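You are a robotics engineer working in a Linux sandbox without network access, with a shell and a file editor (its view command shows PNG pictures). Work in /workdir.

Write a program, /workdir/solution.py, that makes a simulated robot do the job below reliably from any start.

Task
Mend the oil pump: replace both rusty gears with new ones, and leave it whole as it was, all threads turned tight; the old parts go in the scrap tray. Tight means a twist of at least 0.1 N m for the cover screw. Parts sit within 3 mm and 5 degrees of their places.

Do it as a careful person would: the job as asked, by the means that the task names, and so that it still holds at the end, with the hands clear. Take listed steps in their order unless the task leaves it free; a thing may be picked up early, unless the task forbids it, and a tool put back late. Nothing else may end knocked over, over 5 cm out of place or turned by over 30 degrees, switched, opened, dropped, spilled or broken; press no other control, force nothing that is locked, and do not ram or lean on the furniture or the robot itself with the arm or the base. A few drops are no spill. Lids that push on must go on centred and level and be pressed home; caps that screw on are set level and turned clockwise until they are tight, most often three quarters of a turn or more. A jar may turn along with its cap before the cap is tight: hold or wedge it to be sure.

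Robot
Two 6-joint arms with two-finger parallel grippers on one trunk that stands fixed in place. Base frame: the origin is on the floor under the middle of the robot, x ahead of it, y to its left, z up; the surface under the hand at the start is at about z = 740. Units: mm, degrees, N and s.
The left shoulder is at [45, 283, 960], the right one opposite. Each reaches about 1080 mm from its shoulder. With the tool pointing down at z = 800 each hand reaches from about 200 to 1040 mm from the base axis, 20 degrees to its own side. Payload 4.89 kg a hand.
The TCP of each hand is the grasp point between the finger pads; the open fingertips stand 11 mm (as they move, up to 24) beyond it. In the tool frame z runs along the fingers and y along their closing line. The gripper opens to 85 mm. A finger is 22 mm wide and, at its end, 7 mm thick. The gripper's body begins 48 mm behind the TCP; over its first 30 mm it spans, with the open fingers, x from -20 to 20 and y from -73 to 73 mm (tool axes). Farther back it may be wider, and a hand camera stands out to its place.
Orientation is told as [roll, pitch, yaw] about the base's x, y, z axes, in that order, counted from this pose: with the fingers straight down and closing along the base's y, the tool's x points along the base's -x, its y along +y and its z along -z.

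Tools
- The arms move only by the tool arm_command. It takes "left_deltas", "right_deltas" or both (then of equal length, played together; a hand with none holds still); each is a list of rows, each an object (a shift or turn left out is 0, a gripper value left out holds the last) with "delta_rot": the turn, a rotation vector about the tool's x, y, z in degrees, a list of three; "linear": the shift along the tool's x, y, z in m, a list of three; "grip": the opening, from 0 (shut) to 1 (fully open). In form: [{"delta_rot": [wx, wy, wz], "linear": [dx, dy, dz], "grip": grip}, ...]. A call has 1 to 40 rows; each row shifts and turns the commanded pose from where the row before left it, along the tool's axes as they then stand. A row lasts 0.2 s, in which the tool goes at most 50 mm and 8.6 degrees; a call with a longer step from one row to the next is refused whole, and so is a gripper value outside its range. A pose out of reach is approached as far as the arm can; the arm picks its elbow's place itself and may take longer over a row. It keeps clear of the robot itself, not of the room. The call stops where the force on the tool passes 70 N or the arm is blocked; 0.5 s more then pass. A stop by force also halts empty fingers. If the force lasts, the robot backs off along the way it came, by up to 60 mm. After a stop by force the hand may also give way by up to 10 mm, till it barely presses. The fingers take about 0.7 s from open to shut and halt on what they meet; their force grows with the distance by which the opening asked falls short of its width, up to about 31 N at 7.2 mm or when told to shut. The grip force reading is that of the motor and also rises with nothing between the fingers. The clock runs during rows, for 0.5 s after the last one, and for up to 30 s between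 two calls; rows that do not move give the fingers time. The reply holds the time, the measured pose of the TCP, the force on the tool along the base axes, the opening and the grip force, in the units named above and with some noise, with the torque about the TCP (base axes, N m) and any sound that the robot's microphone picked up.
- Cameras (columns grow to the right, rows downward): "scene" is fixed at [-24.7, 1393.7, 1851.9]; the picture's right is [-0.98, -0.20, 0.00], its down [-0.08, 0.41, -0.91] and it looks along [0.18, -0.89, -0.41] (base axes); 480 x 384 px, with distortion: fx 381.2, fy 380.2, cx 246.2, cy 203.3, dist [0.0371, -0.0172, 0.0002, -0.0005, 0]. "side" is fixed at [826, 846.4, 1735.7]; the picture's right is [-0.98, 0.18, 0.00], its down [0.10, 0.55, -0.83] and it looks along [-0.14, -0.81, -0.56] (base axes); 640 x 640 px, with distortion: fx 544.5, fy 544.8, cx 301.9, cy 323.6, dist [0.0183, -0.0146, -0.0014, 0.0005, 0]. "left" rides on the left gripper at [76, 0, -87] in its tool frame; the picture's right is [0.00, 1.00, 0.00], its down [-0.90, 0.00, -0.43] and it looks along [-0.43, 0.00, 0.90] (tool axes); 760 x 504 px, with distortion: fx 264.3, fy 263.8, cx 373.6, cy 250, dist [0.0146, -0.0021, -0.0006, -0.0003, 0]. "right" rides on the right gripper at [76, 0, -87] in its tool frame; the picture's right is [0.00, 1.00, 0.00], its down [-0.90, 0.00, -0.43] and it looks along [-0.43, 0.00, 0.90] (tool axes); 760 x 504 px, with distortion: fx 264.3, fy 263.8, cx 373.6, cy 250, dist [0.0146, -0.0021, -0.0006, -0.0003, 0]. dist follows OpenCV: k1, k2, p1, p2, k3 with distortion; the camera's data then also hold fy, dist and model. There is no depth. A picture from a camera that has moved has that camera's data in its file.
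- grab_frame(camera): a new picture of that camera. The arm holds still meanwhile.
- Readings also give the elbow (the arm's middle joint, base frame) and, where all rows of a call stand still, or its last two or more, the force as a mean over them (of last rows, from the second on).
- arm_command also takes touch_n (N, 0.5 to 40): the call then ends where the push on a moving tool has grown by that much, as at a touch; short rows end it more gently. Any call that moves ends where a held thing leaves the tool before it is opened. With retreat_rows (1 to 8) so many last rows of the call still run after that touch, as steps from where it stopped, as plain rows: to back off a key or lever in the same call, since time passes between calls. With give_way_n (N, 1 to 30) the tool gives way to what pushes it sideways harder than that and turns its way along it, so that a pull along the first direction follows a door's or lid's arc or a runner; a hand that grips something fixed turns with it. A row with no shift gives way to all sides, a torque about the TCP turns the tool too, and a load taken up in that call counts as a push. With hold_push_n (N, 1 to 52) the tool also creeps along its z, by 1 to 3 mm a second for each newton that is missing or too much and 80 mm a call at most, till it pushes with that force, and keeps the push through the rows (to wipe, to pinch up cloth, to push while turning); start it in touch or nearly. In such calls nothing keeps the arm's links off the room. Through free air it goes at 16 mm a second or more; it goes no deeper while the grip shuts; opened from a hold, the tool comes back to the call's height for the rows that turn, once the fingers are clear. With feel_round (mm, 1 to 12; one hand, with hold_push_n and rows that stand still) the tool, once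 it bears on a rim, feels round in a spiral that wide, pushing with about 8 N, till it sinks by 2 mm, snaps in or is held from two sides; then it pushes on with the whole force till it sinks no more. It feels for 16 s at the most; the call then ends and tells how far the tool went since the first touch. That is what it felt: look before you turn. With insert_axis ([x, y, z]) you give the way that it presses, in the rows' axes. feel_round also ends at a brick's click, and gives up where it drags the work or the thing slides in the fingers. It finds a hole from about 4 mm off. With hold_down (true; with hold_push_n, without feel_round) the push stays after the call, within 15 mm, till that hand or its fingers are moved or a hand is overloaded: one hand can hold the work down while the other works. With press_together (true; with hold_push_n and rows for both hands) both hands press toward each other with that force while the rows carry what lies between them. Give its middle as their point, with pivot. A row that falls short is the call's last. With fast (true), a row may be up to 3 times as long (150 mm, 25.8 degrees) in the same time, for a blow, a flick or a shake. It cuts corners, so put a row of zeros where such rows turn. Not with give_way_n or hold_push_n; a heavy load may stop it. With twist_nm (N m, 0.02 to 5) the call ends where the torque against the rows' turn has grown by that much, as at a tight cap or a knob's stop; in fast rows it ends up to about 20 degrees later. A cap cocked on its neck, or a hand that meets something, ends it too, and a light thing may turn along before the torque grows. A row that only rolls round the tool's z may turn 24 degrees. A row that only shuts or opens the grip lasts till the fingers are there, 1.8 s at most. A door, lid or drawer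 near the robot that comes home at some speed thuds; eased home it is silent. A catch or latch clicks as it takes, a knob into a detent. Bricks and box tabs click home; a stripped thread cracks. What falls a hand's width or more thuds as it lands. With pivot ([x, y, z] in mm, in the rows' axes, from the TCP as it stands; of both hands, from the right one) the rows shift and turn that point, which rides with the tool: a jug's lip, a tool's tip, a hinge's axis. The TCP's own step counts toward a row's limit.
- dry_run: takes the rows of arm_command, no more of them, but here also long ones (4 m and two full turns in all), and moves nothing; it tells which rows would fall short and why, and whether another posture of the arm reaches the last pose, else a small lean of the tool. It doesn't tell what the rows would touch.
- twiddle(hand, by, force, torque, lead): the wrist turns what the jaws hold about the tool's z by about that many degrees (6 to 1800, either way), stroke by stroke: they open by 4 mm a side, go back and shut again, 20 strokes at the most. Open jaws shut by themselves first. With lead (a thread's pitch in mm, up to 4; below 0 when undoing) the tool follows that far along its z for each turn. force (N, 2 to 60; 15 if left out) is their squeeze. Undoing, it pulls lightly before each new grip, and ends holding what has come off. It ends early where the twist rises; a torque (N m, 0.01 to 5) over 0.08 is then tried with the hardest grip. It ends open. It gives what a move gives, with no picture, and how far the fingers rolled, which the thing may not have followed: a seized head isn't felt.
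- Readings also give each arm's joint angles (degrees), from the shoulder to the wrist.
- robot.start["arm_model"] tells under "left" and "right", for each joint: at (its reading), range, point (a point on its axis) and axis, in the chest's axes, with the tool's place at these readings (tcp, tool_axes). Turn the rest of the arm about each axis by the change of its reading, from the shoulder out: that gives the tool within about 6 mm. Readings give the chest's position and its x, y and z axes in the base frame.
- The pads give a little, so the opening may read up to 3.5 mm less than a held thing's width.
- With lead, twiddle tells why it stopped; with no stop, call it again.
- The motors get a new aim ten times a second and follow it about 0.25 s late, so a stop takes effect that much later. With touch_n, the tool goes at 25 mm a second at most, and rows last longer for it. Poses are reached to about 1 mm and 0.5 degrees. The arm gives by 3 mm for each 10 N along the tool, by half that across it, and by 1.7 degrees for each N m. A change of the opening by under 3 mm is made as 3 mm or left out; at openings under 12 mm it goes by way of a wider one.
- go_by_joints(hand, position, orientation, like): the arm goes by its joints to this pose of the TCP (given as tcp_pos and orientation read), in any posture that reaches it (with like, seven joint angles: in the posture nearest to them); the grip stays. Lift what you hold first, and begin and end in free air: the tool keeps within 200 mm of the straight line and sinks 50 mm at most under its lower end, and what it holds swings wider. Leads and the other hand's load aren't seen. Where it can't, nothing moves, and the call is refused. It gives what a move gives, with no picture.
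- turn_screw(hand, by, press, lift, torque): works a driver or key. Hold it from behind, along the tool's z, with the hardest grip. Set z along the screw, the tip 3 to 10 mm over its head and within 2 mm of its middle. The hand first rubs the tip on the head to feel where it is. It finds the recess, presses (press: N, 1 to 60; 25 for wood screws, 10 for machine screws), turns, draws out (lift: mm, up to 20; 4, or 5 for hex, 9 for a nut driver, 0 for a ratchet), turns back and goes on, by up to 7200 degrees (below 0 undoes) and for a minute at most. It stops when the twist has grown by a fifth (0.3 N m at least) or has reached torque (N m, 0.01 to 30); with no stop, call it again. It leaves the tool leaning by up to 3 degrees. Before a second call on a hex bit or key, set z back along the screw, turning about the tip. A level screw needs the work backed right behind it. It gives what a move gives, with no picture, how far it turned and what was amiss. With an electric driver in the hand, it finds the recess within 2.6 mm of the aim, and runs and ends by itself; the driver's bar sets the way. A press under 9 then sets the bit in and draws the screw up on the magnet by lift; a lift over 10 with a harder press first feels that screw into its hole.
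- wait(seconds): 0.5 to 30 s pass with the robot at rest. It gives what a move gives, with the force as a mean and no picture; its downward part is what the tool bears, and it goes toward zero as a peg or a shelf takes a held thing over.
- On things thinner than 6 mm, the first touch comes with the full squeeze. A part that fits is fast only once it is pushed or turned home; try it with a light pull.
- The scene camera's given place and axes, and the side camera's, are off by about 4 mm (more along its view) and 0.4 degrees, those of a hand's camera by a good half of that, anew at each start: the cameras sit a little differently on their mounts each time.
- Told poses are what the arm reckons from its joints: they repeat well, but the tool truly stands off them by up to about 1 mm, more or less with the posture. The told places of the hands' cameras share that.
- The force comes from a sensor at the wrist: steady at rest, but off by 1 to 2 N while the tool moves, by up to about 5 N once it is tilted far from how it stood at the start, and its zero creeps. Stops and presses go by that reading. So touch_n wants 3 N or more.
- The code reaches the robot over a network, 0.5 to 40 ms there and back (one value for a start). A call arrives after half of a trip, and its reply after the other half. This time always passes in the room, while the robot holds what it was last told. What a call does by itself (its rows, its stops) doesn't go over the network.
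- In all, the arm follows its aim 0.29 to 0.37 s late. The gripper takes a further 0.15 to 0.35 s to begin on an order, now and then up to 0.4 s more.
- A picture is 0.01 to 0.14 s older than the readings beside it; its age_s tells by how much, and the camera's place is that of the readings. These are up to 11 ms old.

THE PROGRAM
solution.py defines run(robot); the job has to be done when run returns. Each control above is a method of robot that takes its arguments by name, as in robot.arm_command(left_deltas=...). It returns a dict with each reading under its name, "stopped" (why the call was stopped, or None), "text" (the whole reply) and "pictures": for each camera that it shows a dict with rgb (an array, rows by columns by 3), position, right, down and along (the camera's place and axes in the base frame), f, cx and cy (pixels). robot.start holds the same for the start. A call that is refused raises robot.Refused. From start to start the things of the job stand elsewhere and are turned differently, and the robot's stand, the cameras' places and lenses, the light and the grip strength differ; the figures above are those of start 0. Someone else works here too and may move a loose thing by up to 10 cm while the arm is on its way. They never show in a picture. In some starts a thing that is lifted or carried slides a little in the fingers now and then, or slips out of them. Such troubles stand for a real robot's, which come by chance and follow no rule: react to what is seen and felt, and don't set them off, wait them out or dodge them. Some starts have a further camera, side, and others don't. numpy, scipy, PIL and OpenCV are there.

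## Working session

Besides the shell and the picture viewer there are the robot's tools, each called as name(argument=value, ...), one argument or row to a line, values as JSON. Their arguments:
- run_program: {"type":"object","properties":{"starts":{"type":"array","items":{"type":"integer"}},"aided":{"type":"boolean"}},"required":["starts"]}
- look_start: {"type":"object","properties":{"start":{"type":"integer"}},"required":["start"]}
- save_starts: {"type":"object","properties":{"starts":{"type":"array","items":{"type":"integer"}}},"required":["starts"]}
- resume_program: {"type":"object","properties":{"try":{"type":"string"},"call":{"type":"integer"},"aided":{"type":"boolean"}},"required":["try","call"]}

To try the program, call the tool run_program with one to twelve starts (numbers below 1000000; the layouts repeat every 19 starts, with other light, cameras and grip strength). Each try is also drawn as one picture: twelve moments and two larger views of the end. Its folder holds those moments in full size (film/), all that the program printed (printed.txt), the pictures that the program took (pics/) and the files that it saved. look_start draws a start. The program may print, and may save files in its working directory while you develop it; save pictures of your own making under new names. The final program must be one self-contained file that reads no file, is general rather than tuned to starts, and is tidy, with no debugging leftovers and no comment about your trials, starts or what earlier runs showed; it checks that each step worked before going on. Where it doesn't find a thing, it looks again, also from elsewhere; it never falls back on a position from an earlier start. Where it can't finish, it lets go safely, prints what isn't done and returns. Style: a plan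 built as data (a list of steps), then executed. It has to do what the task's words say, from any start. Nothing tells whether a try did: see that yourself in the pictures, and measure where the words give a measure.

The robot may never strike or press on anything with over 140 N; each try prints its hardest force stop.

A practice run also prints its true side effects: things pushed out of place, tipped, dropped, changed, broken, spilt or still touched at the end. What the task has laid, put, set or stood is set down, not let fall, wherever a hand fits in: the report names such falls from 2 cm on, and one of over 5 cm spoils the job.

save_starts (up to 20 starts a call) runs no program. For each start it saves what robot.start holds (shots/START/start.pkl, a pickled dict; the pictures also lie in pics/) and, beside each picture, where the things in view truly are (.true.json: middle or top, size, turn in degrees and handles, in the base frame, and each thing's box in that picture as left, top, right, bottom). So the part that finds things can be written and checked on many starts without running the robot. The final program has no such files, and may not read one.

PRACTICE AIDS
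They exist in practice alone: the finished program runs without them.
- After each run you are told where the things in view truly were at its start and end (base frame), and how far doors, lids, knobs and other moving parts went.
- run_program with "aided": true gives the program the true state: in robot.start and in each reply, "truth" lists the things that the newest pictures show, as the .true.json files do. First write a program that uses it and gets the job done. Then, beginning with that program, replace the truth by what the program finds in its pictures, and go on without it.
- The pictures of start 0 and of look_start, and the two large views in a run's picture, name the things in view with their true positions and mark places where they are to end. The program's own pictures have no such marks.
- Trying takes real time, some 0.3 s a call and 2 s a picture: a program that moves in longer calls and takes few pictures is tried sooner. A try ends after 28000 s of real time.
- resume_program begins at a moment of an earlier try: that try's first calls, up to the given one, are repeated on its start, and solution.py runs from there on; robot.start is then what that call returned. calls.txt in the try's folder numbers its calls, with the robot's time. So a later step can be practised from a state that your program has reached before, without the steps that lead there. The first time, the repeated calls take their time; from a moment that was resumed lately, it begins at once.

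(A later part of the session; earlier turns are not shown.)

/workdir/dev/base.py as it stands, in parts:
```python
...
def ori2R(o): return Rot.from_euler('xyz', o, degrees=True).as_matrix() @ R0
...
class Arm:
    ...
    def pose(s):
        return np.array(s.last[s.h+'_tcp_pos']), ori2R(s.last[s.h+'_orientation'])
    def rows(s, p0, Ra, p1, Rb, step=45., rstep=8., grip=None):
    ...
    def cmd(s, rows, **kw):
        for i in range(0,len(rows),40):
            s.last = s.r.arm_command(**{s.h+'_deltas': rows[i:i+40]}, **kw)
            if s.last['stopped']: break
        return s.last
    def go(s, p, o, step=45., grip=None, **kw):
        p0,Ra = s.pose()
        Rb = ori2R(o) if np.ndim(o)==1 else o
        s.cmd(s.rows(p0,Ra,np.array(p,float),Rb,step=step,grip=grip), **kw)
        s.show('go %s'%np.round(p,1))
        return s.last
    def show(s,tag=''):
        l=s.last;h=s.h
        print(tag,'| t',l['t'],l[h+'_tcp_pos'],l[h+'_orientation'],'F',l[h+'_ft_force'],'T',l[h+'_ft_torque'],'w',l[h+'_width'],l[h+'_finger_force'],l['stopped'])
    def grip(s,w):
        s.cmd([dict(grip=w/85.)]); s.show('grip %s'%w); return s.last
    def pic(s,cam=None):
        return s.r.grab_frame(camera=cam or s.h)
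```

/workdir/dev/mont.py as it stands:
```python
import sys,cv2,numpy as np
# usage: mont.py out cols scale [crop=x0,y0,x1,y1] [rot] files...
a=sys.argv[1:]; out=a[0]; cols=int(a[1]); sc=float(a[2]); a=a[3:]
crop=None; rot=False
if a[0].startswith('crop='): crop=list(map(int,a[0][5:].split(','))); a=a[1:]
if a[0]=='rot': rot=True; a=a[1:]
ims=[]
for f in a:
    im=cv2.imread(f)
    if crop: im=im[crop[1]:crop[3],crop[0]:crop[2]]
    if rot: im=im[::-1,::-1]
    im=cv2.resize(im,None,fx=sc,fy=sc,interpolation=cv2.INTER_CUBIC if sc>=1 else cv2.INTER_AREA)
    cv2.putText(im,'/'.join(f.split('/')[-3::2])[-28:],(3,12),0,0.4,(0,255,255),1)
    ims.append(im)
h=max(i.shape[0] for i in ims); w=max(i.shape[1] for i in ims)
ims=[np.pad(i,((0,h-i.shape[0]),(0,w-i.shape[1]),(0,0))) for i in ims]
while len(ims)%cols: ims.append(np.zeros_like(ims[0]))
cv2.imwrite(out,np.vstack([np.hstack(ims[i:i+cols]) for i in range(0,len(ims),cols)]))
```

View /tmp/a.png

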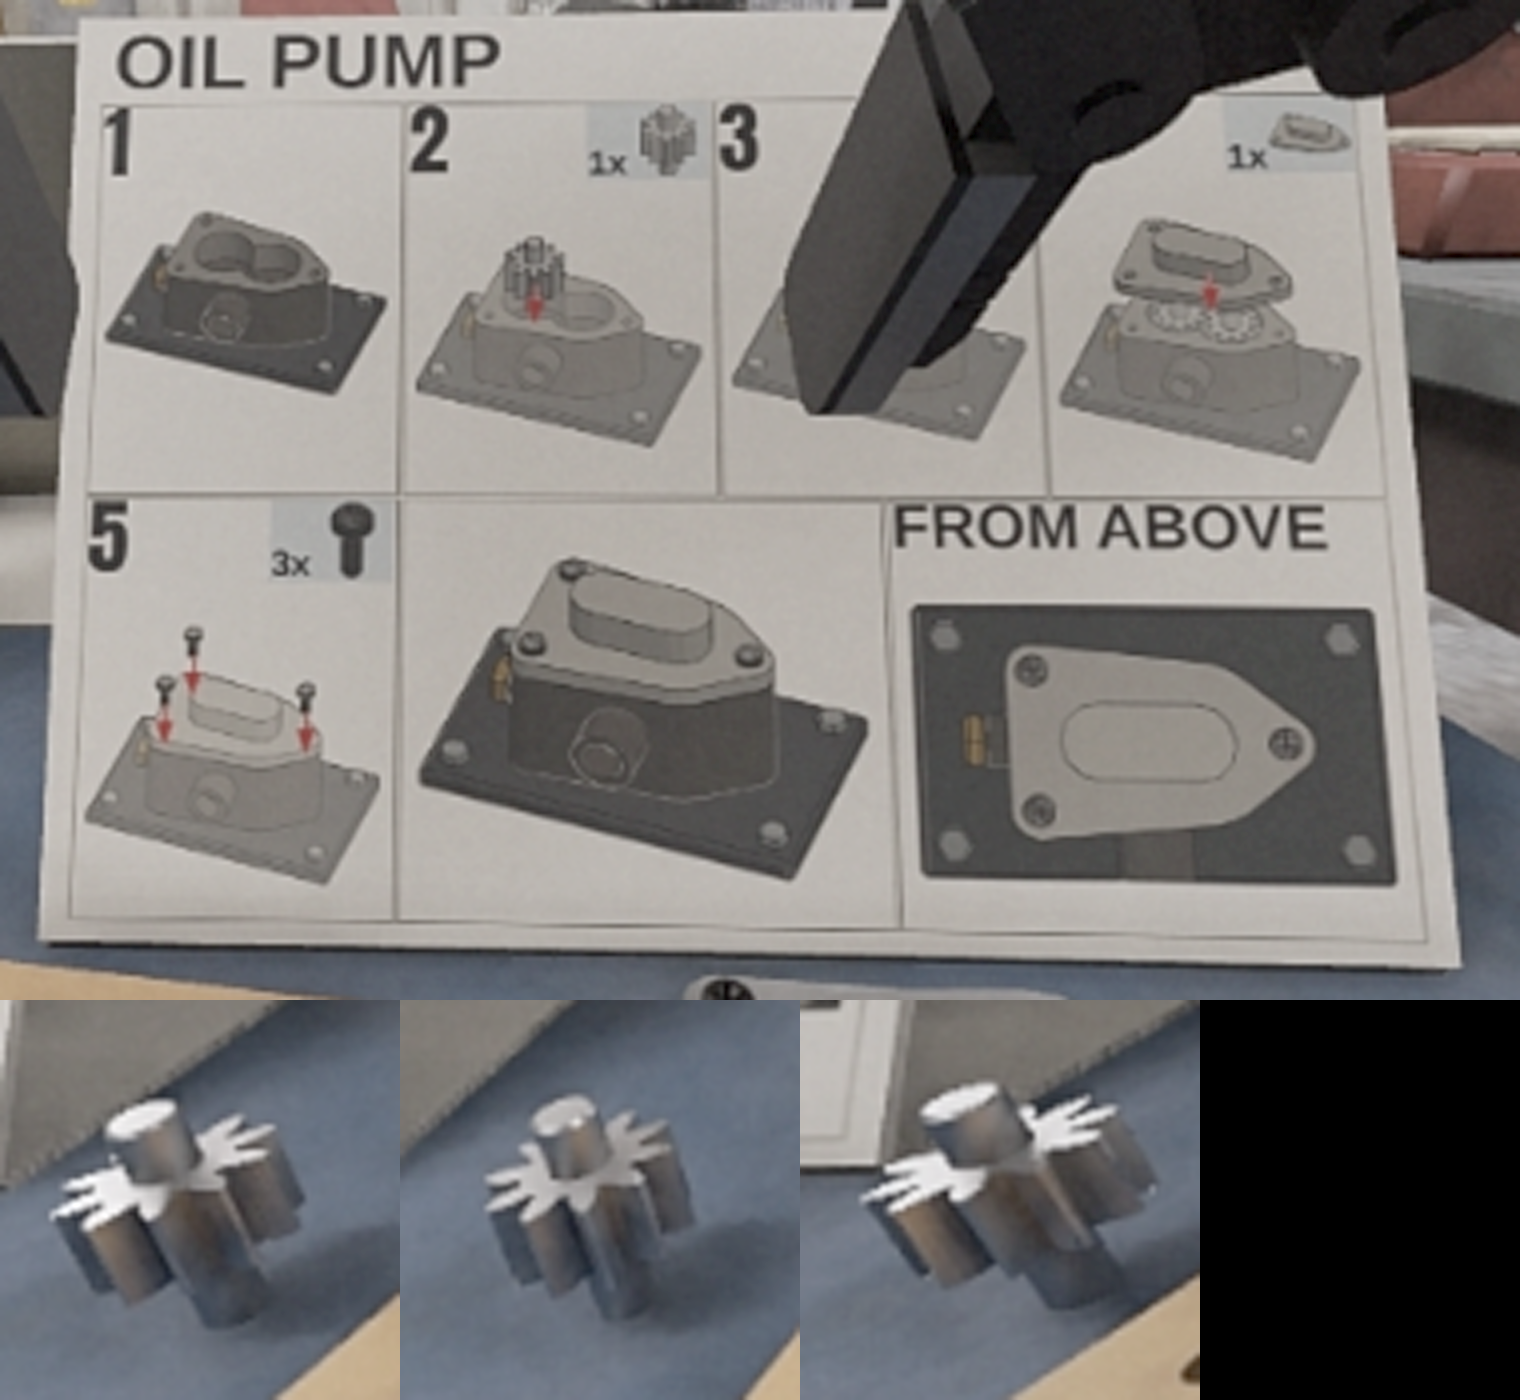

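```bash
cd /workdir; cat > /tmp/c.py <<'EOF'
import sys; sys.path.insert(0,'dev')
from base import *
np.set_printoptions(precision=3,suppress=True,linewidth=200)
for s in range(19):
    d=pickle.load(open(f'shots/{s}/start.pkl','rb'))
    for h in ('left','right'):
        p=d['pictures'][h]; R=ori2R(d[h+'_orientation']); t=np.array(d[h+'_tcp_pos'])
        print(s,h,R.T@(p['position']-t),R.T@p['along'],R.T@p['right'],p['f'],p['cx'],p['cy'],p['dist'][:2])
EOF
python3 /tmp/c.py
cat > dev/e2.py <<'EOF'
def run(robot):
    L=Arm(robot,'left')
    L.go([780,130,900],[0,0,-45])
    for w in (85,60,40,30,20,12,0):
        L.grip(w)
        L.go([780,230,790],[0,0,-45]) if w==85 else None
        L.pic()
        p,R=L.pose()
        L.cmd(L.rows(p,R,p+[0,0,-50],R,step=2),touch_n=4); L.show('touch')
        L.last=robot.wait(seconds=0.5); L.show('rest')
        L.go([780,230,790],[0,0,-45])
    L.go([780,230,870],[0,0,-45])
    L.grip(22)
    L.go([808,77,850],[0,0,0]); L.pic()
    p,R=L.pose()
    L.cmd(L.rows(p,R,p+[0,0,-30],R,step=1),touch_n=4); L.show('touch')
    L.last=robot.wait(seconds=0.5); L.show('rest')
    L.cmd([dict(linear=[0,0,-0.002])]); L.show('up'); L.pic()
    L.grip(0); L.pic()
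    L.cmd([dict(delta_rot=[0,0,-2])]*10); L.show('turn'); L.pic()
    L.last=robot.wait(seconds=0.5); L.show('rest')
    L.cmd([dict(delta_rot=[0,0,-2])]*10); L.show('turn'); L.pic()
    L.last=robot.wait(seconds=0.5); L.show('rest')
    L.grip(20)
    L.go([808,77,850],[0,0,0]); r=L.pic()
    print([t for t in r['truth'] if 'cover' in t['name']])
EOF
cat dev/base.py dev/e2.py > solution.py
```

```text
0 left [ 75.853  -0.1   -87.468] [-0.43  -0.001  0.903] [-0.001  1.    -0.   ] 264.3 373.6 250.0 [ 0.015 -0.002]
0 right [ 75.852  -0.1   -86.968] [-0.43  -0.     0.903] [-0.001  1.    -0.   ] 264.3 373.6 250.0 [ 0.015 -0.002]
1 left [ 75.547  -0.2   -87.532] [-0.43  -0.002  0.903] [-0.     1.     0.001] 264.3 373.6 250.0 [ 0.015 -0.002]
1 right [ 75.997   0.319 -87.065] [-0.43  -0.002  0.903] [-0.     1.     0.001] 264.3 373.6 250.0 [ 0.015 -0.002]
2 left [ 75.8   0.2 -87.6] [-0.431 -0.002  0.902] [0.001 1.    0.002] 264.3 373.6 250.0 [ 0.015 -0.002]
2 right [ 76.1   0.  -86.9] [-0.431 -0.002  0.902] [-0.001  1.     0.002] 264.3 373.6 250.0 [ 0.015 -0.002]
3 left [ 75.6   0.1 -87.6] [-0.431  0.     0.902] [ 0.  1. -0.] 264.3 373.6 250.0 [ 0.015 -0.002]
3 right [ 75.6    -0.348 -87.001] [-0.431  0.001  0.902] [ 0.001  1.    -0.   ] 264.3 373.6 250.0 [ 0.015 -0.002]
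4 left [ 75.6    -0.068 -87.5  ] [-0.431  0.     0.903] [-0.001  1.    -0.001] 264.3 373.6 250.0 [ 0.015 -0.002]
4 right [ 75.749  -0.268 -87.132] [-0.43   0.001  0.903] [-0.002  1.    -0.001] 264.3 373.6 250.0 [ 0.015 -0.002]
5 left [ 75.6   0.1 -87.6] [-0.432 -0.001  0.902] [0.    1.    0.001] 264.3 373.6 250.0 [ 0.015 -0.002]
5 right [ 75.4   0.  -87.2] [-0.431 -0.001  0.902] [0.001 1.    0.001] 264.3 373.6 250.0 [ 0.015 -0.002]
6 left [ 76.    0.  -87.9] [-0.431 -0.001  0.902] [-0.     1.     0.001] 264.3 373.6 250.0 [ 0.015 -0.002]
6 right [ 75.348  -0.284 -87.231] [-0.431 -0.001  0.903] [0.    1.    0.001] 264.3 373.6 250.0 [ 0.015 -0.002]
7 left [ 75.747   0.    -87.532] [-0.431 -0.002  0.902] [-0.001  1.     0.002] 264.3 373.6 250.0 [ 0.015 -0.002]
7 right [ 76.   -0.2 -87.1] [-0.432 -0.001  0.902] [-0.001  1.     0.001] 264.3 373.6 250.0 [ 0.015 -0.002]
8 left [ 75.6  -0.2 -87.3] [-0.428 -0.     0.904] [-0.001  1.     0.   ] 264.3 373.6 250.0 [ 0.015 -0.002]
8 right [ 75.901   0.083 -87.   ] [-0.428  0.     0.904] [ 0.  1. -0.] 264.3 373.6 250.0 [ 0.015 -0.002]
9 left [ 75.7  -0.4 -87.5] [-0.43  -0.     0.903] [0. 1. 0.] 264.3 373.6 250.0 [ 0.015 -0.002]
9 right [ 75.552  -0.132 -86.868] [-0.43   0.001  0.903] [-0.     1.    -0.001] 264.3 373.6 250.0 [ 0.015 -0.002]
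10 left [ 75.5  -0.3 -87.6] [-0.431  0.     0.902] [ 0.  1. -0.] 264.3 373.6 250.0 [ 0.015 -0.002]
10 right [ 75.9  -0.1 -86.8] [-0.431  0.     0.902] [0. 1. 0.] 264.3 373.6 250.0 [ 0.015 -0.002]
11 left [ 75.8   0.  -87.8] [-0.431 -0.     0.902] [0. 1. 0.] 264.3 373.6 250.0 [ 0.015 -0.002]
11 right [ 75.8  -0.1 -86.9] [-0.432 -0.     0.902] [-0.001  1.    -0.   ] 264.3 373.6 250.0 [ 0.015 -0.002]
12 left [ 75.8   0.  -87.6] [-0.431  0.     0.902] [-0.001  1.    -0.001] 264.3 373.6 250.0 [ 0.015 -0.002]
12 right [ 75.448   0.1   -86.932] [-0.43   0.     0.903] [-0.  1. -0.] 264.3 373.6 250.0 [ 0.015 -0.002]
13 left [ 75.701  -0.268 -87.4  ] [-0.429 -0.     0.903] [0.001 1.    0.001] 264.3 373.6 250.0 [ 0.015 -0.002]
13 right [ 75.448   0.    -87.232] [-0.429  0.     0.903] [0.001 1.    0.   ] 264.3 373.6 250.0 [ 0.015 -0.002]
14 left [ 75.7   0.3 -87.3] [-0.432 -0.001  0.902] [-0.001  1.     0.001] 264.3 373.6 250.0 [ 0.015 -0.002]
14 right [ 76.    0.  -86.9] [-0.432 -0.001  0.902] [-0.     1.     0.001] 264.3 373.6 250.0 [ 0.015 -0.002]
15 left [ 75.6   0.  -87.5] [-0.43   0.001  0.903] [ 0.     1.    -0.001] 264.3 373.6 250.0 [ 0.015 -0.002]
15 right [ 75.7   -0.12 -86.9 ] [-0.43   0.001  0.903] [ 0.     1.    -0.001] 264.3 373.6 250.0 [ 0.015 -0.002]
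16 left [ 75.7    -0.164 -87.7  ] [-0.43   0.001  0.903] [-0.001  1.    -0.001] 264.3 373.6 250.0 [ 0.015 -0.002]
16 right [ 75.452  -0.069 -87.068] [-0.429 -0.001  0.903] [-0.001  1.     0.001] 264.3 373.6 250.0 [ 0.015 -0.002]
17 left [ 75.494   0.053 -87.664] [-0.43  -0.     0.903] [-0.  1.  0.] 264.3 373.6 250.0 [ 0.015 -0.002]
17 right [ 75.3   0.2 -87. ] [-0.431 -0.001  0.903] [-0.001  1.     0.   ] 264.3 373.6 250.0 [ 0.015 -0.002]
18 left [ 75.6   0.2 -87.8] [-0.43   0.     0.903] [-0.  1. -0.] 264.3 373.6 250.0 [ 0.015 -0.002]
18 right [ 75.8   0.4 -87.1] [-0.431 -0.     0.902] [-0.001  1.     0.   ] 264.3 373.6 250.0 [ 0.015 -0.002]
```

run_program(
  starts=[0],
  aided=true,
)

```text
start 0: the program ran to its end; ended at 67 s after 56 calls; force stops 0; side effects: none; picture: runs/003_start0/film.png
truly, at the start (base frame, mm): new gear middle [673.0, 69.0, 768.0], turned 162.0 degrees; new gear middle [1073.0, 183.0, 768.0], turned 25.0 degrees; pump cover middle [796.0, 33.0, 810.0], turned -135.0 degrees; cover screw middle [808.0, 77.0, 800.0], turned -135.0 degrees; cover screw middle [841.0, 45.0, 800.0], turned -135.0 degrees; cover screw middle [768.0, 4.0, 800.0], turned -135.0 degrees; scrap tray top [618.0, -88.0, 744.0], turned -163.0 degrees; scrap tray middle [618.0, -88.0, 755.0], turned -163.0 degrees; screw block middle [739.0, 163.0, 747.0], turned -142.0 degrees; leaflet middle [943.0, -101.0, 873.0], turned -137.0 degrees
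truly, at the end (base frame, mm): new gear middle [673.0, 69.0, 768.0], turned 162.0 degrees; new gear middle [1073.0, 183.0, 768.0], turned 25.0 degrees; pump cover middle [796.0, 33.0, 810.0], turned -135.0 degrees; cover screw middle [808.0, 77.0, 800.0], turned -135.0 degrees; cover screw middle [841.0, 45.0, 800.0], turned -135.0 degrees; cover screw middle [768.0, 4.0, 800.0], turned -135.0 degrees; scrap tray top [618.0, -88.0, 744.0], turned -163.0 degrees; screw block middle [739.0, 163.0, 747.0], turned -142.0 degrees; gear block middle [950.0, 130.0, 755.0], turned -144.0 degrees; leaflet middle [943.0, -101.0, 873.0], turned -137.0 degrees; stubby screwdriver middle [869.0, 266.0, 756.0], turned -140.0 degrees; scrap tray middle [618.0, -88.0, 755.0], turned -163.0 degrees; precombustion cup middle [1011.0, 404.0, 749.0], turned -75.0 degrees
lies on the row's line, as far along as the tool got
rest | t 44.8 [779.5, 230.0, 763.4] [0.0, 0.1, -44.6] F [-0.8, 0.2, 1.2] T [-0.05, -0.12, 0.02] w 0.0 22.2 None
go [780 230 790] | t 45.7 [780.4, 230.2, 789.8] [0.0, 0.1, -45.1] F [-1.0, 0.6, -0.8] T [-0.1, -0.16, -0.02] w 0.0 22.5 None
go [780 230 870] | t 46.7 [780.2, 229.9, 870.1] [0.0, 0.1, -45.1] F [0.0, 0.7, 0.6] T [-0.12, -0.01, -0.01] w 0.0 22.4 None
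grip 22 | t 48.0 [780.2, 229.8, 870.2] [0.0, 0.1, -45.1] F [-0.3, 0.5, 0.4] T [-0.09, -0.06, -0.02] w 22.0 0.1 None
go [808  77 850] | t 50.1 [807.8, 76.8, 850.4] [-0.2, 0.2, -0.1] F [-0.9, 0.5, 0.4] T [-0.1, -0.13, 0.01] w 22.0 0.1 None
touch | t 53.5 [808.0, 77.2, 839.6] [-0.4, 0.1, -0.1] F [-0.1, 0.1, 1.5] T [-0.03, -0.01, 0.0] w 22.0 0.0 stopped in row 14 (left hand): the force on the tool changed by as much as was asked; the commanded pose now lies on the row's line, as far along as the tool got
rest | t 54.6 [808.0, 77.2, 839.6] [-0.4, 0.1, -0.1] F [-0.1, 0.2, 1.2] T [-0.02, 0.01, 0.01] w 22.0 0.0 None
up | t 55.4 [808.0, 77.2, 841.7] [-0.4, 0.1, -0.1] F [-0.8, -0.2, 0.2] T [0.01, -0.13, 0.01] w 22.0 0.0 None
grip 0 | t 56.8 [808.0, 77.2, 841.7] [-0.4, 0.1, -0.1] F [-0.8, 0.0, -0.5] T [0.0, -0.13, 0.01] w 0.0 25.3 None
turn | t 59.5 [807.9, 77.1, 841.9] [-0.3, 0.1, 19.7] F [-0.6, 0.2, 0.1] T [-0.05, -0.09, 0.01] w 0.0 25.1 None
rest | t 60.5 [807.9, 77.1, 841.8] [-0.3, 0.1, 19.7] F [-0.1, 0.6, 0.1] T [-0.1, -0.03, 0.02] w 0.0 24.9 None
turn | t 63.2 [807.9, 77.0, 841.9] [-0.3, 0.1, 40.1] F [-1.1, 0.4, -0.3] T [-0.08, -0.17, -0.01] w 0.0 24.8 None
rest | t 64.2 [807.9, 77.0, 841.9] [-0.3, 0.1, 40.0] F [-1.1, 0.4, -0.6] T [-0.09, -0.18, 0.0] w 0.0 24.5 None
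grip 20 | t 65.5 [807.8, 77.4, 841.7] [-0.2, 0.0, 40.0] F [-1.7, 2.6, -1.0] T [-0.04, -0.15, -0.02] w 19.4 0.1 None
go [808  77 850] | t 67.4 [807.9, 76.7, 849.8] [-0.2, 0.2, -0.1] F [-0.8, 0.3, -0.3] T [-0.06, -0.14, -0.01] w 20.2 0.1 None
[{'name': 'pump cover', 'centre': [796.0, 33.0, 810.0], 'size': [98.0, 64.0, 24.0], 'yaw': -135.0, 'tilt': 0, 'foot_top_z': [798.0, 822.0]}, {'name': 'cover screw', 'centre': [808.0, 77.0, 800.0], 'size': [11.0, 11.0, 20.0], 'yaw': -135.0, 'tilt': 0, 'foot_top_z': [790.0, 810.0]}, {'name': 'cover screw', 'centre': [841.0, 45.0, 800.0], 'size': [11.0, 11.0, 20.0], 'yaw': -135.0, 'tilt': 0, 'foot_top_z': [790.0, 810.0]}, {'name': 'cover screw', 'centre': [768.0, 4.0, 800.0], 'size': [11.0, 11.0, 20.0], 'yaw': -135.0, 'tilt': 0, 'foot_top_z': [790.0, 810.0]}]
```

```bash
cd /workdir; cut -c1-150 runs/003_start0/printed.txt | grep -v '^go'; ls runs/003_start0/pics/*left.png
```

```text
grip 85 | t 3.2 [779.7, 129.6, 900.0] [-0.1, 0.1, -45.1] F [-0.9, 0.6, -0.2] T [-0.11, -0.15, 0.0] w 85.3 0.0 None
touch | t 8.3 [780.2, 230.0, 764.3] [0.1, -0.2, -45.1] F [-0.4, 0.1, 1.2] T [-0.04, -0.07, 0.03] w 85.3 0.0 stopped in row 15 (left hand): the force o
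rest | t 9.3 [780.2, 230.0, 764.3] [0.2, -0.2, -45.1] F [-0.2, 0.0, 0.8] T [-0.01, -0.04, 0.02] w 85.3 0.0 None
grip 60 | t 11.7 [780.0, 230.0, 790.2] [-0.3, 0.1, -45.1] F [-1.0, 0.3, -0.8] T [-0.05, -0.17, -0.02] w 60.5 0.1 None
touch | t 14.5 [780.6, 229.9, 772.0] [-0.3, 0.1, -45.1] F [-0.3, 1.1, 0.7] T [-0.17, -0.06, 0.0] w 60.5 0.3 stopped in row 11 (left hand): the force o
rest | t 15.5 [780.5, 229.8, 772.0] [-0.3, 0.1, -45.1] F [-0.4, 0.6, 0.5] T [-0.11, -0.06, 0.01] w 60.5 0.4 None
grip 40 | t 17.7 [779.0, 230.4, 790.1] [0.2, -0.2, -44.6] F [-0.4, 0.3, 0.3] T [-0.06, -0.06, 0.0] w 40.3 0.1 None
touch | t 20.1 [779.6, 230.6, 775.8] [0.1, -0.2, -44.6] F [-0.6, 0.6, 0.7] T [-0.11, -0.08, 0.01] w 40.3 0.3 stopped in row 9 (left hand): the force o
rest | t 21.1 [779.6, 230.6, 775.8] [0.2, -0.2, -44.6] F [-0.7, 0.5, 0.7] T [-0.1, -0.11, 0.01] w 40.3 0.1 None
grip 30 | t 23.3 [779.8, 229.5, 789.6] [-0.1, 0.1, -45.1] F [-0.6, 0.4, -0.2] T [-0.08, -0.08, 0.0] w 30.2 0.0 None
touch | t 25.6 [780.4, 229.6, 776.8] [-0.1, 0.1, -45.1] F [-0.8, 0.0, 1.6] T [-0.02, -0.11, 0.04] w 30.2 0.3 stopped in row 9 (left hand): the force o
rest | t 26.7 [780.4, 229.5, 776.8] [-0.1, 0.1, -45.1] F [-0.8, -0.1, 0.8] T [-0.02, -0.13, 0.04] w 30.2 0.1 None
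grip 20 | t 28.8 [779.9, 230.3, 790.0] [-0.1, 0.1, -45.1] F [0.5, 0.4, -0.4] T [-0.06, 0.08, -0.01] w 20.5 0.2 None
touch | t 31.2 [780.3, 230.3, 777.5] [-0.1, 0.1, -45.1] F [-1.6, 0.6, 1.2] T [-0.1, -0.19, 0.01] w 20.5 0.1 stopped in row 9 (left hand): the force on
rest | t 32.3 [780.3, 230.3, 777.5] [-0.1, 0.1, -45.1] F [-1.2, 0.8, 0.6] T [-0.13, -0.16, 0.02] w 20.5 0.1 None
grip 12 | t 34.4 [779.0, 230.0, 790.1] [0.4, -0.2, -45.1] F [-0.9, 0.9, 0.4] T [-0.13, -0.13, -0.01] w 12.2 0.0 None
touch | t 36.9 [779.6, 230.2, 776.3] [0.4, -0.2, -45.1] F [-0.6, -0.6, 0.2] T [0.06, -0.09, -0.01] w 12.2 0.0 stopped in row 10 (left hand): the force
rest | t 37.9 [779.5, 230.2, 776.6] [0.4, -0.2, -45.1] F [-0.3, -0.5, 0.4] T [0.05, -0.04, -0.01] w 12.2 0.0 None
grip 0 | t 40.1 [779.6, 230.0, 789.8] [0.0, 0.1, -44.6] F [-0.5, 0.0, -1.3] T [-0.03, -0.08, -0.01] w 0.0 22.0 None
touch | t 43.8 [779.5, 230.0, 763.4] [0.0, 0.1, -44.6] F [-0.6, -0.1, 1.8] T [0.01, -0.07, 0.04] w 0.0 22.3 stopped in row 16 (left hand): the force o
rest | t 44.8 [779.5, 230.0, 763.4] [0.0, 0.1, -44.6] F [-0.8, 0.2, 1.2] T [-0.05, -0.12, 0.02] w 0.0 22.2 None
grip 22 | t 48.0 [780.2, 229.8, 870.2] [0.0, 0.1, -45.1] F [-0.3, 0.5, 0.4] T [-0.09, -0.06, -0.02] w 22.0 0.1 None
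touch | t 53.5 [808.0, 77.2, 839.6] [-0.4, 0.1, -0.1] F [-0.1, 0.1, 1.5] T [-0.03, -0.01, 0.0] w 22.0 0.0 stopped in row 14 (left hand): the force on 
rest | t 54.6 [808.0, 77.2, 839.6] [-0.4, 0.1, -0.1] F [-0.1, 0.2, 1.2] T [-0.02, 0.01, 0.01] w 22.0 0.0 None
up | t 55.4 [808.0, 77.2, 841.7] [-0.4, 0.1, -0.1] F [-0.8, -0.2, 0.2] T [0.01, -0.13, 0.01] w 22.0 0.0 None
grip 0 | t 56.8 [808.0, 77.2, 841.7] [-0.4, 0.1, -0.1] F [-0.8, 0.0, -0.5] T [0.0, -0.13, 0.01] w 0.0 25.3 None
turn | t 59.5 [807.9, 77.1, 841.9] [-0.3, 0.1, 19.7] F [-0.6, 0.2, 0.1] T [-0.05, -0.09, 0.01] w 0.0 25.1 None
rest | t 60.5 [807.9, 77.1, 841.8] [-0.3, 0.1, 19.7] F [-0.1, 0.6, 0.1] T [-0.1, -0.03, 0.02] w 0.0 24.9 None
turn | t 63.2 [807.9, 77.0, 841.9] [-0.3, 0.1, 40.1] F [-1.1, 0.4, -0.3] T [-0.08, -0.17, -0.01] w 0.0 24.8 None
rest | t 64.2 [807.9, 77.0, 841.9] [-0.3, 0.1, 40.0] F [-1.1, 0.4, -0.6] T [-0.09, -0.18, 0.0] w 0.0 24.5 None
grip 20 | t 65.5 [807.8, 77.4, 841.7] [-0.2, 0.0, 40.0] F [-1.7, 2.6, -1.0] T [-0.04, -0.15, -0.02] w 19.4 0.1 None
[{'name': 'pump cover', 'centre': [796.0, 33.0, 810.0], 'size': [98.0, 64.0, 24.0], 'yaw': -135.0, 'tilt': 0, 'foot_top_z': [798.0, 822.0]}, {'name': 
runs/003_start0/pics/000_left.png
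runs/003_start0/pics/004_left.png
runs/003_start0/pics/010_left.png
runs/003_start0/pics/016_left.png
runs/003_start0/pics/022_left.png
runs/003_start0/pics/028_left.png
runs/003_start0/pics/034_left.png
runs/003_start0/pics/040_left.png
runs/003_start0/pics/049_left.png
runs/003_start0/pics/054_left.png
runs/003_start0/pics/056_left.png
runs/003_start0/pics/058_left.png
runs/003_start0/pics/062_left.png
runs/003_start0/pics/067_left.png
```

```bash
cd /workdir; P=runs/003_start0/pics; python3 dev/mont.py /tmp/a.png 2 2.5 crop=230,170,530,400 $P/049_left.png $P/054_left.png $P/056_left.png $P/058_left.png $P/062_left.png $P/040_left.png
```

```text
(no output)
```

View /tmp/a.png

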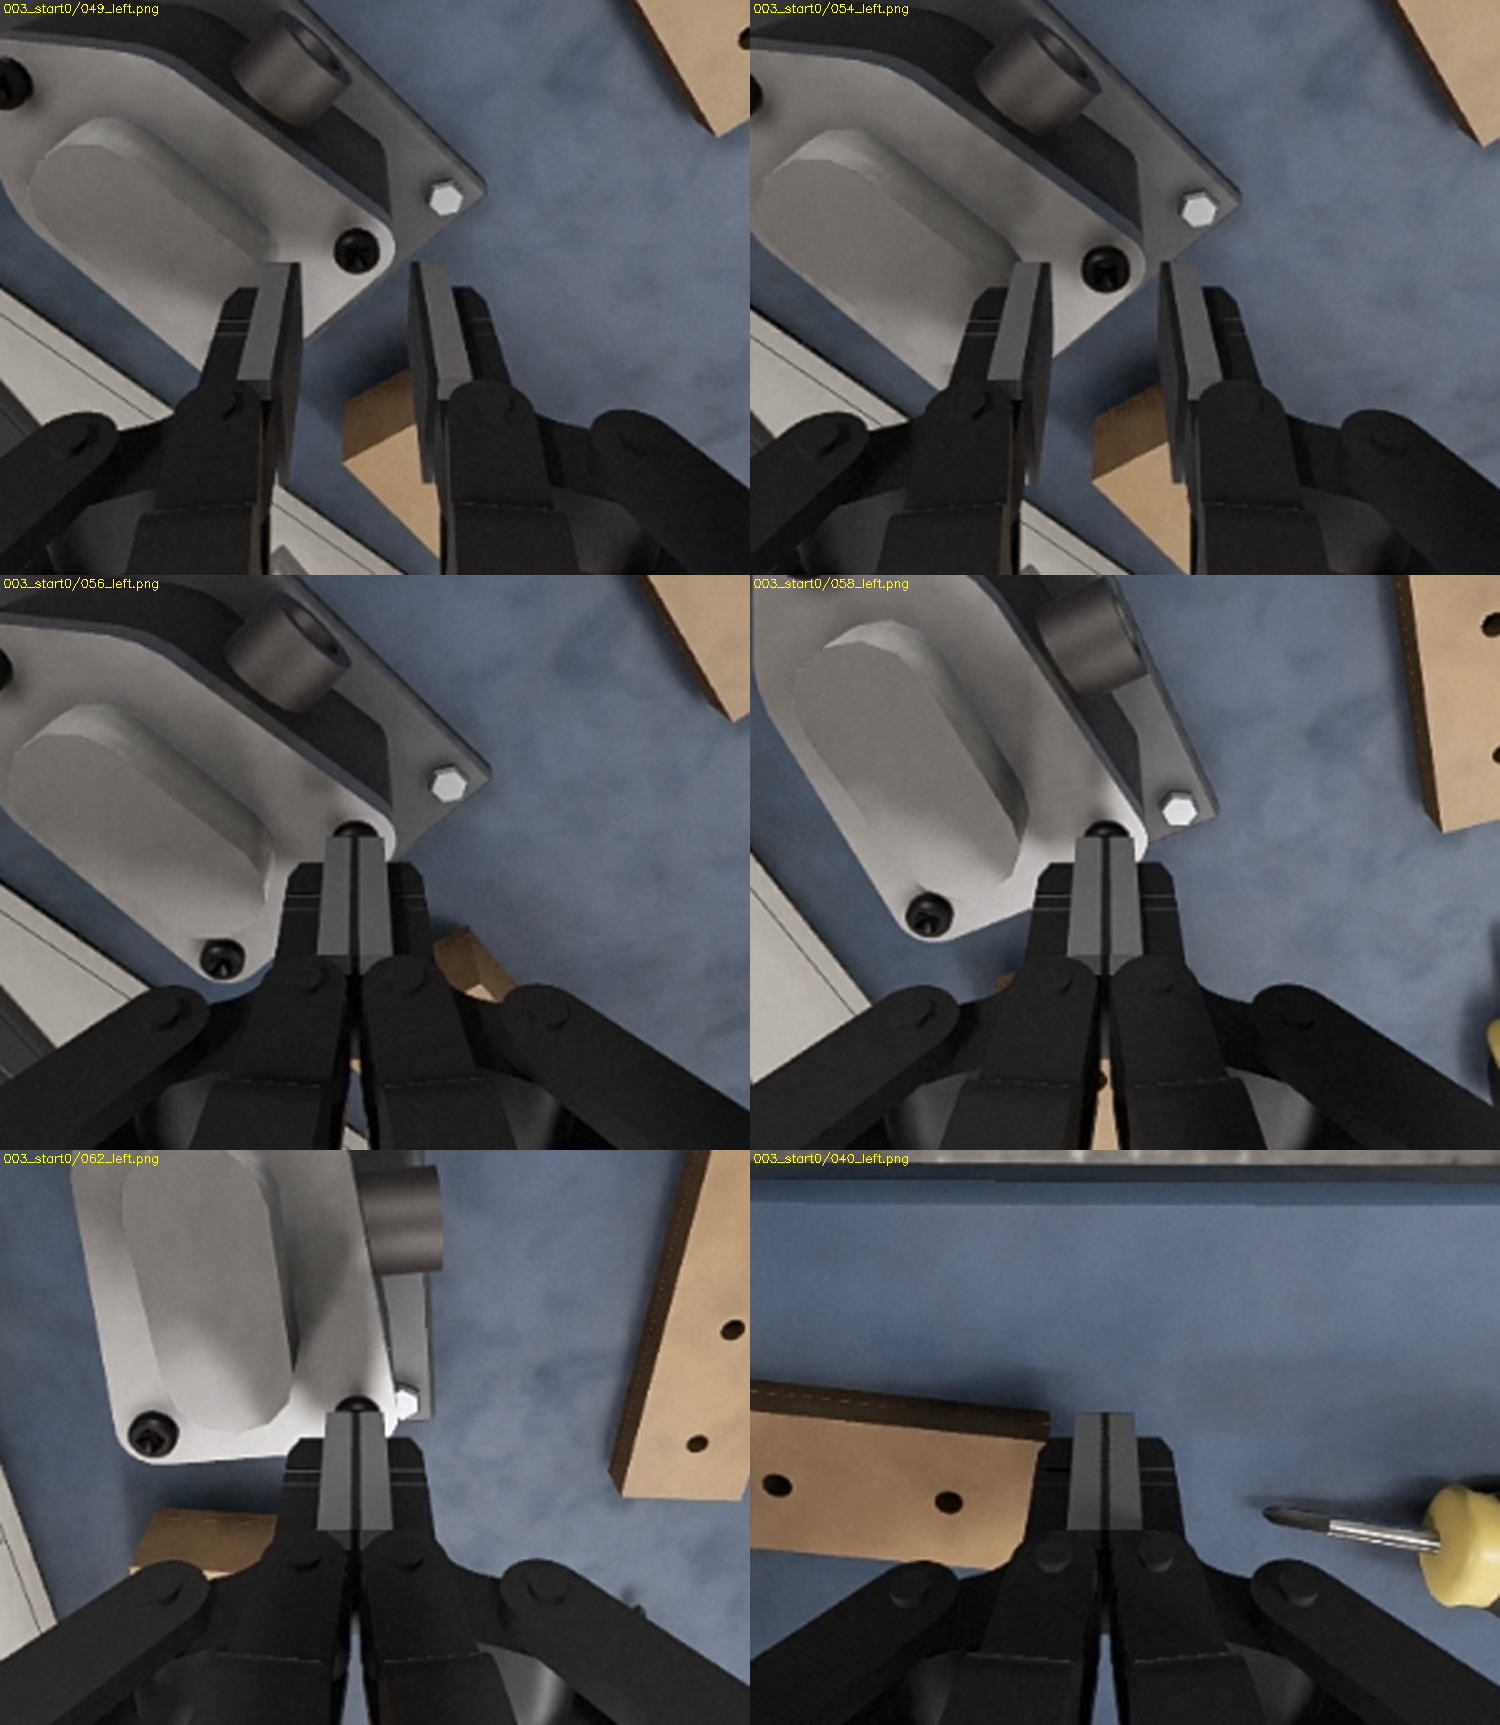

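```bash
cd /workdir; cat > dev/e3.py <<'EOF'
def run(robot):
    L=Arm(robot,'left')
    L.go([780,100,900],[0,0,0],grip=20/85)
    L.go([841,45,850],[0,0,-20]); L.pic()
    p,R=L.pose()
    L.cmd(L.rows(p,R,p+[0,0,-30],R,step=1),touch_n=4); L.show('touch')
    L.last=robot.wait(seconds=0.5); L.show('rest')
    L.cmd([dict(linear=[0,0,-0.0005])]); L.show('up'); L.pic()
    for k in range(3):
        L.grip(0); L.pic()
        for i in range(4):
            L.cmd([dict(delta_rot=[0,0,-2])]*5+[{}]*3); L.show('turn'); 
        L.pic()
        L.grip(18); L.pic()
        L.cmd([dict(delta_rot=[0,0,8])]*5); L.show('back')
    L.go([841,45,850],[0,0,-20]); r=L.pic()
    print([t for t in r['truth'] if 'screw' in t['name']])
EOF
cat dev/base.py dev/e3.py > solution.py
```

```text
(no output)
```

run_program(
  starts=[0],
  aided=true,
)

```text
start 0: the program ran to its end; ended at 54 s after 39 calls; force stops 0; side effects: none; picture: runs/004_start0/film.png
truly, at the start (base frame, mm): new gear middle [673.0, 69.0, 768.0], turned 162.0 degrees; new gear middle [1073.0, 183.0, 768.0], turned 25.0 degrees; pump cover middle [796.0, 33.0, 810.0], turned -135.0 degrees; cover screw middle [808.0, 77.0, 800.0], turned -135.0 degrees; cover screw middle [841.0, 45.0, 800.0], turned -135.0 degrees; cover screw middle [768.0, 4.0, 800.0], turned -135.0 degrees; scrap tray top [618.0, -88.0, 744.0], turned -163.0 degrees; scrap tray middle [618.0, -88.0, 755.0], turned -163.0 degrees; screw block middle [739.0, 163.0, 747.0], turned -142.0 degrees; leaflet middle [943.0, -101.0, 873.0], turned -137.0 degrees
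truly, at the end (base frame, mm): new gear middle [673.0, 69.0, 768.0], turned 162.0 degrees; new gear middle [1073.0, 183.0, 768.0], turned 25.0 degrees; pump cover middle [796.0, 33.0, 810.0], turned -135.0 degrees; cover screw middle [808.0, 77.0, 800.0], turned -135.0 degrees; cover screw middle [841.0, 45.0, 800.0], turned -10.0 degrees; cover screw middle [768.0, 4.0, 800.0], turned -135.0 degrees; scrap tray top [618.0, -88.0, 744.0], turned -163.0 degrees; gear block middle [950.0, 130.0, 755.0], turned -144.0 degrees; leaflet middle [943.0, -101.0, 873.0], turned -137.0 degrees; screw block middle [739.0, 163.0, 747.0], turned -142.0 degrees; stubby screwdriver middle [869.0, 266.0, 756.0], turned -140.0 degrees; scrap tray middle [618.0, -88.0, 755.0], turned -163.0 degrees; precombustion cup middle [1011.0, 404.0, 749.0], turned -75.0 degrees
0.19, 0.0] w 18.4 0.1 None
grip 0 | t 26.0 [841.2, 44.0, 829.8] [-0.4, -0.1, -20.0] F [-1.3, -2.3, -0.2] T [-0.18, -0.08, -0.01] w 10.4 31.5 None
turn | t 28.3 [841.2, 44.2, 829.9] [-0.3, 0.0, -10.0] F [-2.8, -1.8, 0.1] T [-0.18, -0.08, 0.0] w 10.4 31.0 None
turn | t 30.6 [841.3, 44.4, 829.9] [-0.3, 0.1, -0.2] F [-2.3, -2.9, -0.2] T [-0.07, -0.1, 0.0] w 10.4 30.9 None
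turn | t 32.9 [841.3, 44.5, 830.1] [-0.3, 0.2, 10.0] F [-3.5, -2.8, -0.5] T [-0.01, -0.21, 0.01] w 10.4 30.7 None
turn | t 35.2 [841.4, 44.7, 830.2] [-0.3, 0.3, 19.8] F [-1.5, -3.3, 0.1] T [0.03, -0.07, 0.0] w 10.4 30.9 None
grip 18 | t 37.1 [842.1, 46.0, 830.1] [-0.4, -0.2, 20.3] F [-0.7, -0.3, -0.6] T [0.04, -0.11, 0.0] w 18.0 0.0 None
back | t 38.8 [841.7, 45.9, 830.1] [-0.2, -0.2, -19.9] F [-0.7, 0.8, 0.0] T [-0.14, -0.12, -0.01] w 18.4 0.1 None
grip 0 | t 40.1 [841.0, 44.1, 830.2] [-0.3, -0.2, -19.9] F [-2.7, -2.7, 0.7] T [-0.1, -0.15, -0.02] w 10.4 30.7 None
turn | t 42.4 [841.1, 44.2, 830.3] [-0.4, -0.1, -10.3] F [-2.6, -2.7, 0.4] T [-0.07, -0.11, 0.0] w 10.4 30.5 None
turn | t 44.7 [841.2, 44.4, 830.4] [-0.4, -0.1, 0.1] F [-2.5, -2.7, 0.3] T [-0.09, -0.09, 0.0] w 10.4 30.7 None
turn | t 47.0 [841.3, 44.6, 830.4] [-0.4, 0.1, 9.8] F [-2.4, -3.2, 0.0] T [-0.03, -0.11, -0.01] w 10.4 30.8 None
turn | t 49.2 [841.2, 44.8, 830.4] [-0.3, 0.1, 19.8] F [-2.0, -2.1, -0.8] T [-0.14, -0.05, -0.01] w 10.4 30.6 None
grip 18 | t 51.0 [841.9, 46.0, 830.4] [-0.3, 0.1, 19.8] F [-0.7, 0.6, -0.1] T [-0.12, -0.12, 0.0] w 18.4 0.0 None
back | t 52.7 [841.5, 45.7, 830.0] [-0.1, -0.2, -19.8] F [-0.8, -0.4, 0.6] T [0.05, -0.12, 0.01] w 18.4 0.1 None
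go [841  45 850] | t 53.6 [841.4, 44.9, 849.8] [-0.1, -0.1, -20.3] F [-0.3, 0.7, -0.2] T [-0.11, -0.05, -0.03] w 18.4 0.0 None
[{'name': 'cover screw', 'centre': [808.0, 77.0, 800.0], 'size': [11.0, 11.0, 20.0], 'yaw': -135.0, 'tilt': 0, 'foot_top_z': [790.0, 810.0]}, {'name': 'cover screw', 'centre': [841.0, 45.0, 800.0], 'size': [11.0, 11.0, 20.0], 'yaw': -10.0, 'tilt': 0, 'foot_top_z': [790.0, 810.0]}, {'name': 'cover screw', 'centre': [768.0, 4.0, 800.0], 'size': [11.0, 11.0, 20.0], 'yaw': -135.0, 'tilt': 0, 'foot_top_z': [790.0, 810.0]}, {'name': 'screw block', 'centre': [739.0, 163.0, 747.0], 'size': [124.0, 40.0, 14.0], 'yaw': -142.0, 'tilt': 0, 'foot_top_z': [740.0, 754.0]}, {'name': 'stubby screwdriver', 'centre': [869.0, 266.0, 756.0], 'size': [95.0, 36.0, 33.0], 'yaw': -140.0, 'tilt': 0, 'foot_top_z': [740.0, 773.0], 'handles': [[888.0, 282.0, 756.0]]}]
```

```bash
cd /workdir; cut -c1-150 runs/004_start0/printed.txt; ls runs/004_start0/pics/*left.png
```

```text
go [780 100 900] | t 2.3 [779.6, 99.3, 899.6] [0.1, 0.2, -0.1] F [-1.5, 0.5, 0.2] T [-0.11, -0.22, 0.0] w 20.5 0.0 None
go [841  45 850] | t 3.6 [841.3, 45.0, 850.3] [-0.2, 0.0, -19.9] F [-0.7, 0.3, 0.1] T [-0.05, -0.09, 0.01] w 20.5 0.0 None
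touch | t 9.2 [842.1, 45.2, 829.7] [-0.2, -0.1, -19.8] F [-0.2, 0.2, 0.4] T [-0.04, -0.03, 0.01] w 20.5 0.0 stopped in row 25 (left hand): the force o
rest | t 10.2 [842.1, 45.2, 829.8] [-0.2, -0.1, -19.8] F [-0.3, 0.6, 0.4] T [-0.1, -0.02, 0.01] w 20.5 0.0 None
up | t 11.1 [842.2, 45.2, 829.8] [-0.2, -0.1, -19.8] F [0.2, 0.3, 0.4] T [-0.06, 0.03, 0.0] w 20.5 0.1 None
grip 0 | t 12.6 [841.7, 43.9, 829.8] [-0.4, -0.1, -19.9] F [-0.8, -2.7, 0.6] T [-0.11, -0.05, 0.02] w 10.4 30.7 None
turn | t 14.9 [841.8, 44.1, 829.8] [-0.3, 0.0, -10.2] F [-2.7, -1.6, 0.6] T [-0.19, -0.17, 0.01] w 10.4 31.0 None
turn | t 17.2 [841.7, 44.4, 829.9] [-0.3, -0.3, 0.1] F [0.6, -3.0, 0.0] T [-0.03, -0.01, 0.01] w 10.4 31.0 None
turn | t 19.4 [841.4, 44.6, 830.0] [-0.3, -0.3, 10.1] F [0.8, -3.2, -0.5] T [-0.05, -0.03, 0.02] w 10.4 30.8 None
turn | t 21.7 [841.3, 44.9, 830.1] [-0.4, -0.4, 20.0] F [0.3, -3.6, 0.0] T [-0.05, -0.19, 0.01] w 10.4 30.8 None
grip 18 | t 23.0 [841.9, 45.4, 830.0] [-0.2, -0.1, 20.0] F [-1.2, 0.6, -0.2] T [-0.1, -0.16, 0.01] w 18.0 0.1 None
back | t 24.7 [841.8, 45.3, 830.0] [-0.3, -0.1, -20.0] F [-1.3, 0.8, -0.1] T [-0.14, -0.19, 0.0] w 18.4 0.1 None
grip 0 | t 26.0 [841.2, 44.0, 829.8] [-0.4, -0.1, -20.0] F [-1.3, -2.3, -0.2] T [-0.18, -0.08, -0.01] w 10.4 31.5 None
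turn | t 28.3 [841.2, 44.2, 829.9] [-0.3, 0.0, -10.0] F [-2.8, -1.8, 0.1] T [-0.18, -0.08, 0.0] w 10.4 31.0 None
turn | t 30.6 [841.3, 44.4, 829.9] [-0.3, 0.1, -0.2] F [-2.3, -2.9, -0.2] T [-0.07, -0.1, 0.0] w 10.4 30.9 None
turn | t 32.9 [841.3, 44.5, 830.1] [-0.3, 0.2, 10.0] F [-3.5, -2.8, -0.5] T [-0.01, -0.21, 0.01] w 10.4 30.7 None
turn | t 35.2 [841.4, 44.7, 830.2] [-0.3, 0.3, 19.8] F [-1.5, -3.3, 0.1] T [0.03, -0.07, 0.0] w 10.4 30.9 None
grip 18 | t 37.1 [842.1, 46.0, 830.1] [-0.4, -0.2, 20.3] F [-0.7, -0.3, -0.6] T [0.04, -0.11, 0.0] w 18.0 0.0 None
back | t 38.8 [841.7, 45.9, 830.1] [-0.2, -0.2, -19.9] F [-0.7, 0.8, 0.0] T [-0.14, -0.12, -0.01] w 18.4 0.1 None
grip 0 | t 40.1 [841.0, 44.1, 830.2] [-0.3, -0.2, -19.9] F [-2.7, -2.7, 0.7] T [-0.1, -0.15, -0.02] w 10.4 30.7 None
turn | t 42.4 [841.1, 44.2, 830.3] [-0.4, -0.1, -10.3] F [-2.6, -2.7, 0.4] T [-0.07, -0.11, 0.0] w 10.4 30.5 None
turn | t 44.7 [841.2, 44.4, 830.4] [-0.4, -0.1, 0.1] F [-2.5, -2.7, 0.3] T [-0.09, -0.09, 0.0] w 10.4 30.7 None
turn | t 47.0 [841.3, 44.6, 830.4] [-0.4, 0.1, 9.8] F [-2.4, -3.2, 0.0] T [-0.03, -0.11, -0.01] w 10.4 30.8 None
turn | t 49.2 [841.2, 44.8, 830.4] [-0.3, 0.1, 19.8] F [-2.0, -2.1, -0.8] T [-0.14, -0.05, -0.01] w 10.4 30.6 None
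grip 18 | t 51.0 [841.9, 46.0, 830.4] [-0.3, 0.1, 19.8] F [-0.7, 0.6, -0.1] T [-0.12, -0.12, 0.0] w 18.4 0.0 None
back | t 52.7 [841.5, 45.7, 830.0] [-0.1, -0.2, -19.8] F [-0.8, -0.4, 0.6] T [0.05, -0.12, 0.01] w 18.4 0.1 None
go [841  45 850] | t 53.6 [841.4, 44.9, 849.8] [-0.1, -0.1, -20.3] F [-0.3, 0.7, -0.2] T [-0.11, -0.05, -0.03] w 18.4 0.0 None
[{'name': 'cover screw', 'centre': [808.0, 77.0, 800.0], 'size': [11.0, 11.0, 20.0], 'yaw': -135.0, 'tilt': 0, 'foot_top_z': [790.0, 810.0]}, {'name':
runs/004_start0/pics/000_left.png
runs/004_start0/pics/003_left.png
runs/004_start0/pics/008_left.png
runs/004_start0/pics/010_left.png
runs/004_start0/pics/017_left.png
runs/004_start0/pics/019_left.png
runs/004_start0/pics/022_left.png
runs/004_start0/pics/029_left.png
runs/004_start0/pics/031_left.png
runs/004_start0/pics/034_left.png
runs/004_start0/pics/041_left.png
runs/004_start0/pics/043_left.png
runs/004_start0/pics/046_left.png
```

```bash
cd /workdir; cat > dev/e4.py <<'EOF'
def scr(r,xy):
    for t in r.get('truth',[]):
        if t['name']=='cover screw' and np.hypot(t['centre'][0]-xy[0],t['centre'][1]-xy[1])<8: return t['centre'],t['yaw'],t['tilt']
def run(robot):
    L=Arm(robot,'left'); xy=(841,45)
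    t0=time.time()
    L.go([780,100,900],[0,0,0],grip=18/85)
    L.go([841,44,850],[0,0,-10]); L.pic()
    p,R=L.pose()
    L.cmd(L.rows(p,R,p+[0,0,-30],R,step=1),touch_n=4); L.show('touch')
    L.cmd([dict(linear=[0,0,-0.0005])]); L.show('up'); 
    L.grip(0)
    for i in range(10):
        L.cmd([dict(delta_rot=[0,0,-1.5])]+[{}]*4); L.show('undo %s'%(scr(L.last,xy),)); 
    for i in range(16):
        L.cmd([dict(delta_rot=[0,0,2.5])]+[{}]*4); L.show('do %s'%(scr(L.last,xy),)); 
    L.grip(18);L.pic()
    L.go([841,44,830],[0,0,30]);
    L.grip(0)
    for i in range(12):
        L.cmd([dict(delta_rot=[0,0,5])]+[{}]*4); L.show('do %s'%(scr(L.last,xy),)); 
    L.grip(18); print(scr(L.pic(),xy))
    print(time.time()-t0)
    for k in range(14):
        rows=[]
        for j in range(3):
            rows+=[dict(grip=0)]+[dict(delta_rot=[0,0,-20],linear=[0,0,-0.001*20/360])]*3+[{}]*2+[dict(grip=18/85)]+[dict(delta_rot=[0,0,20])]*3+[{}]*2
        L.cmd(rows); L.show('stroke'); 
        L.grip(0); print(scr(L.pic(),xy))
        L.cmd([dict(linear=[0,0,-0.002])]+[{}]*3); L.show('pull')
        L.cmd([dict(linear=[0,0,0.002])]+[{}]*3); L.show('back')
    print(time.time()-t0)
EOF
cat dev/base.py dev/e4.py > solution.py
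```

```text
(no output)
```

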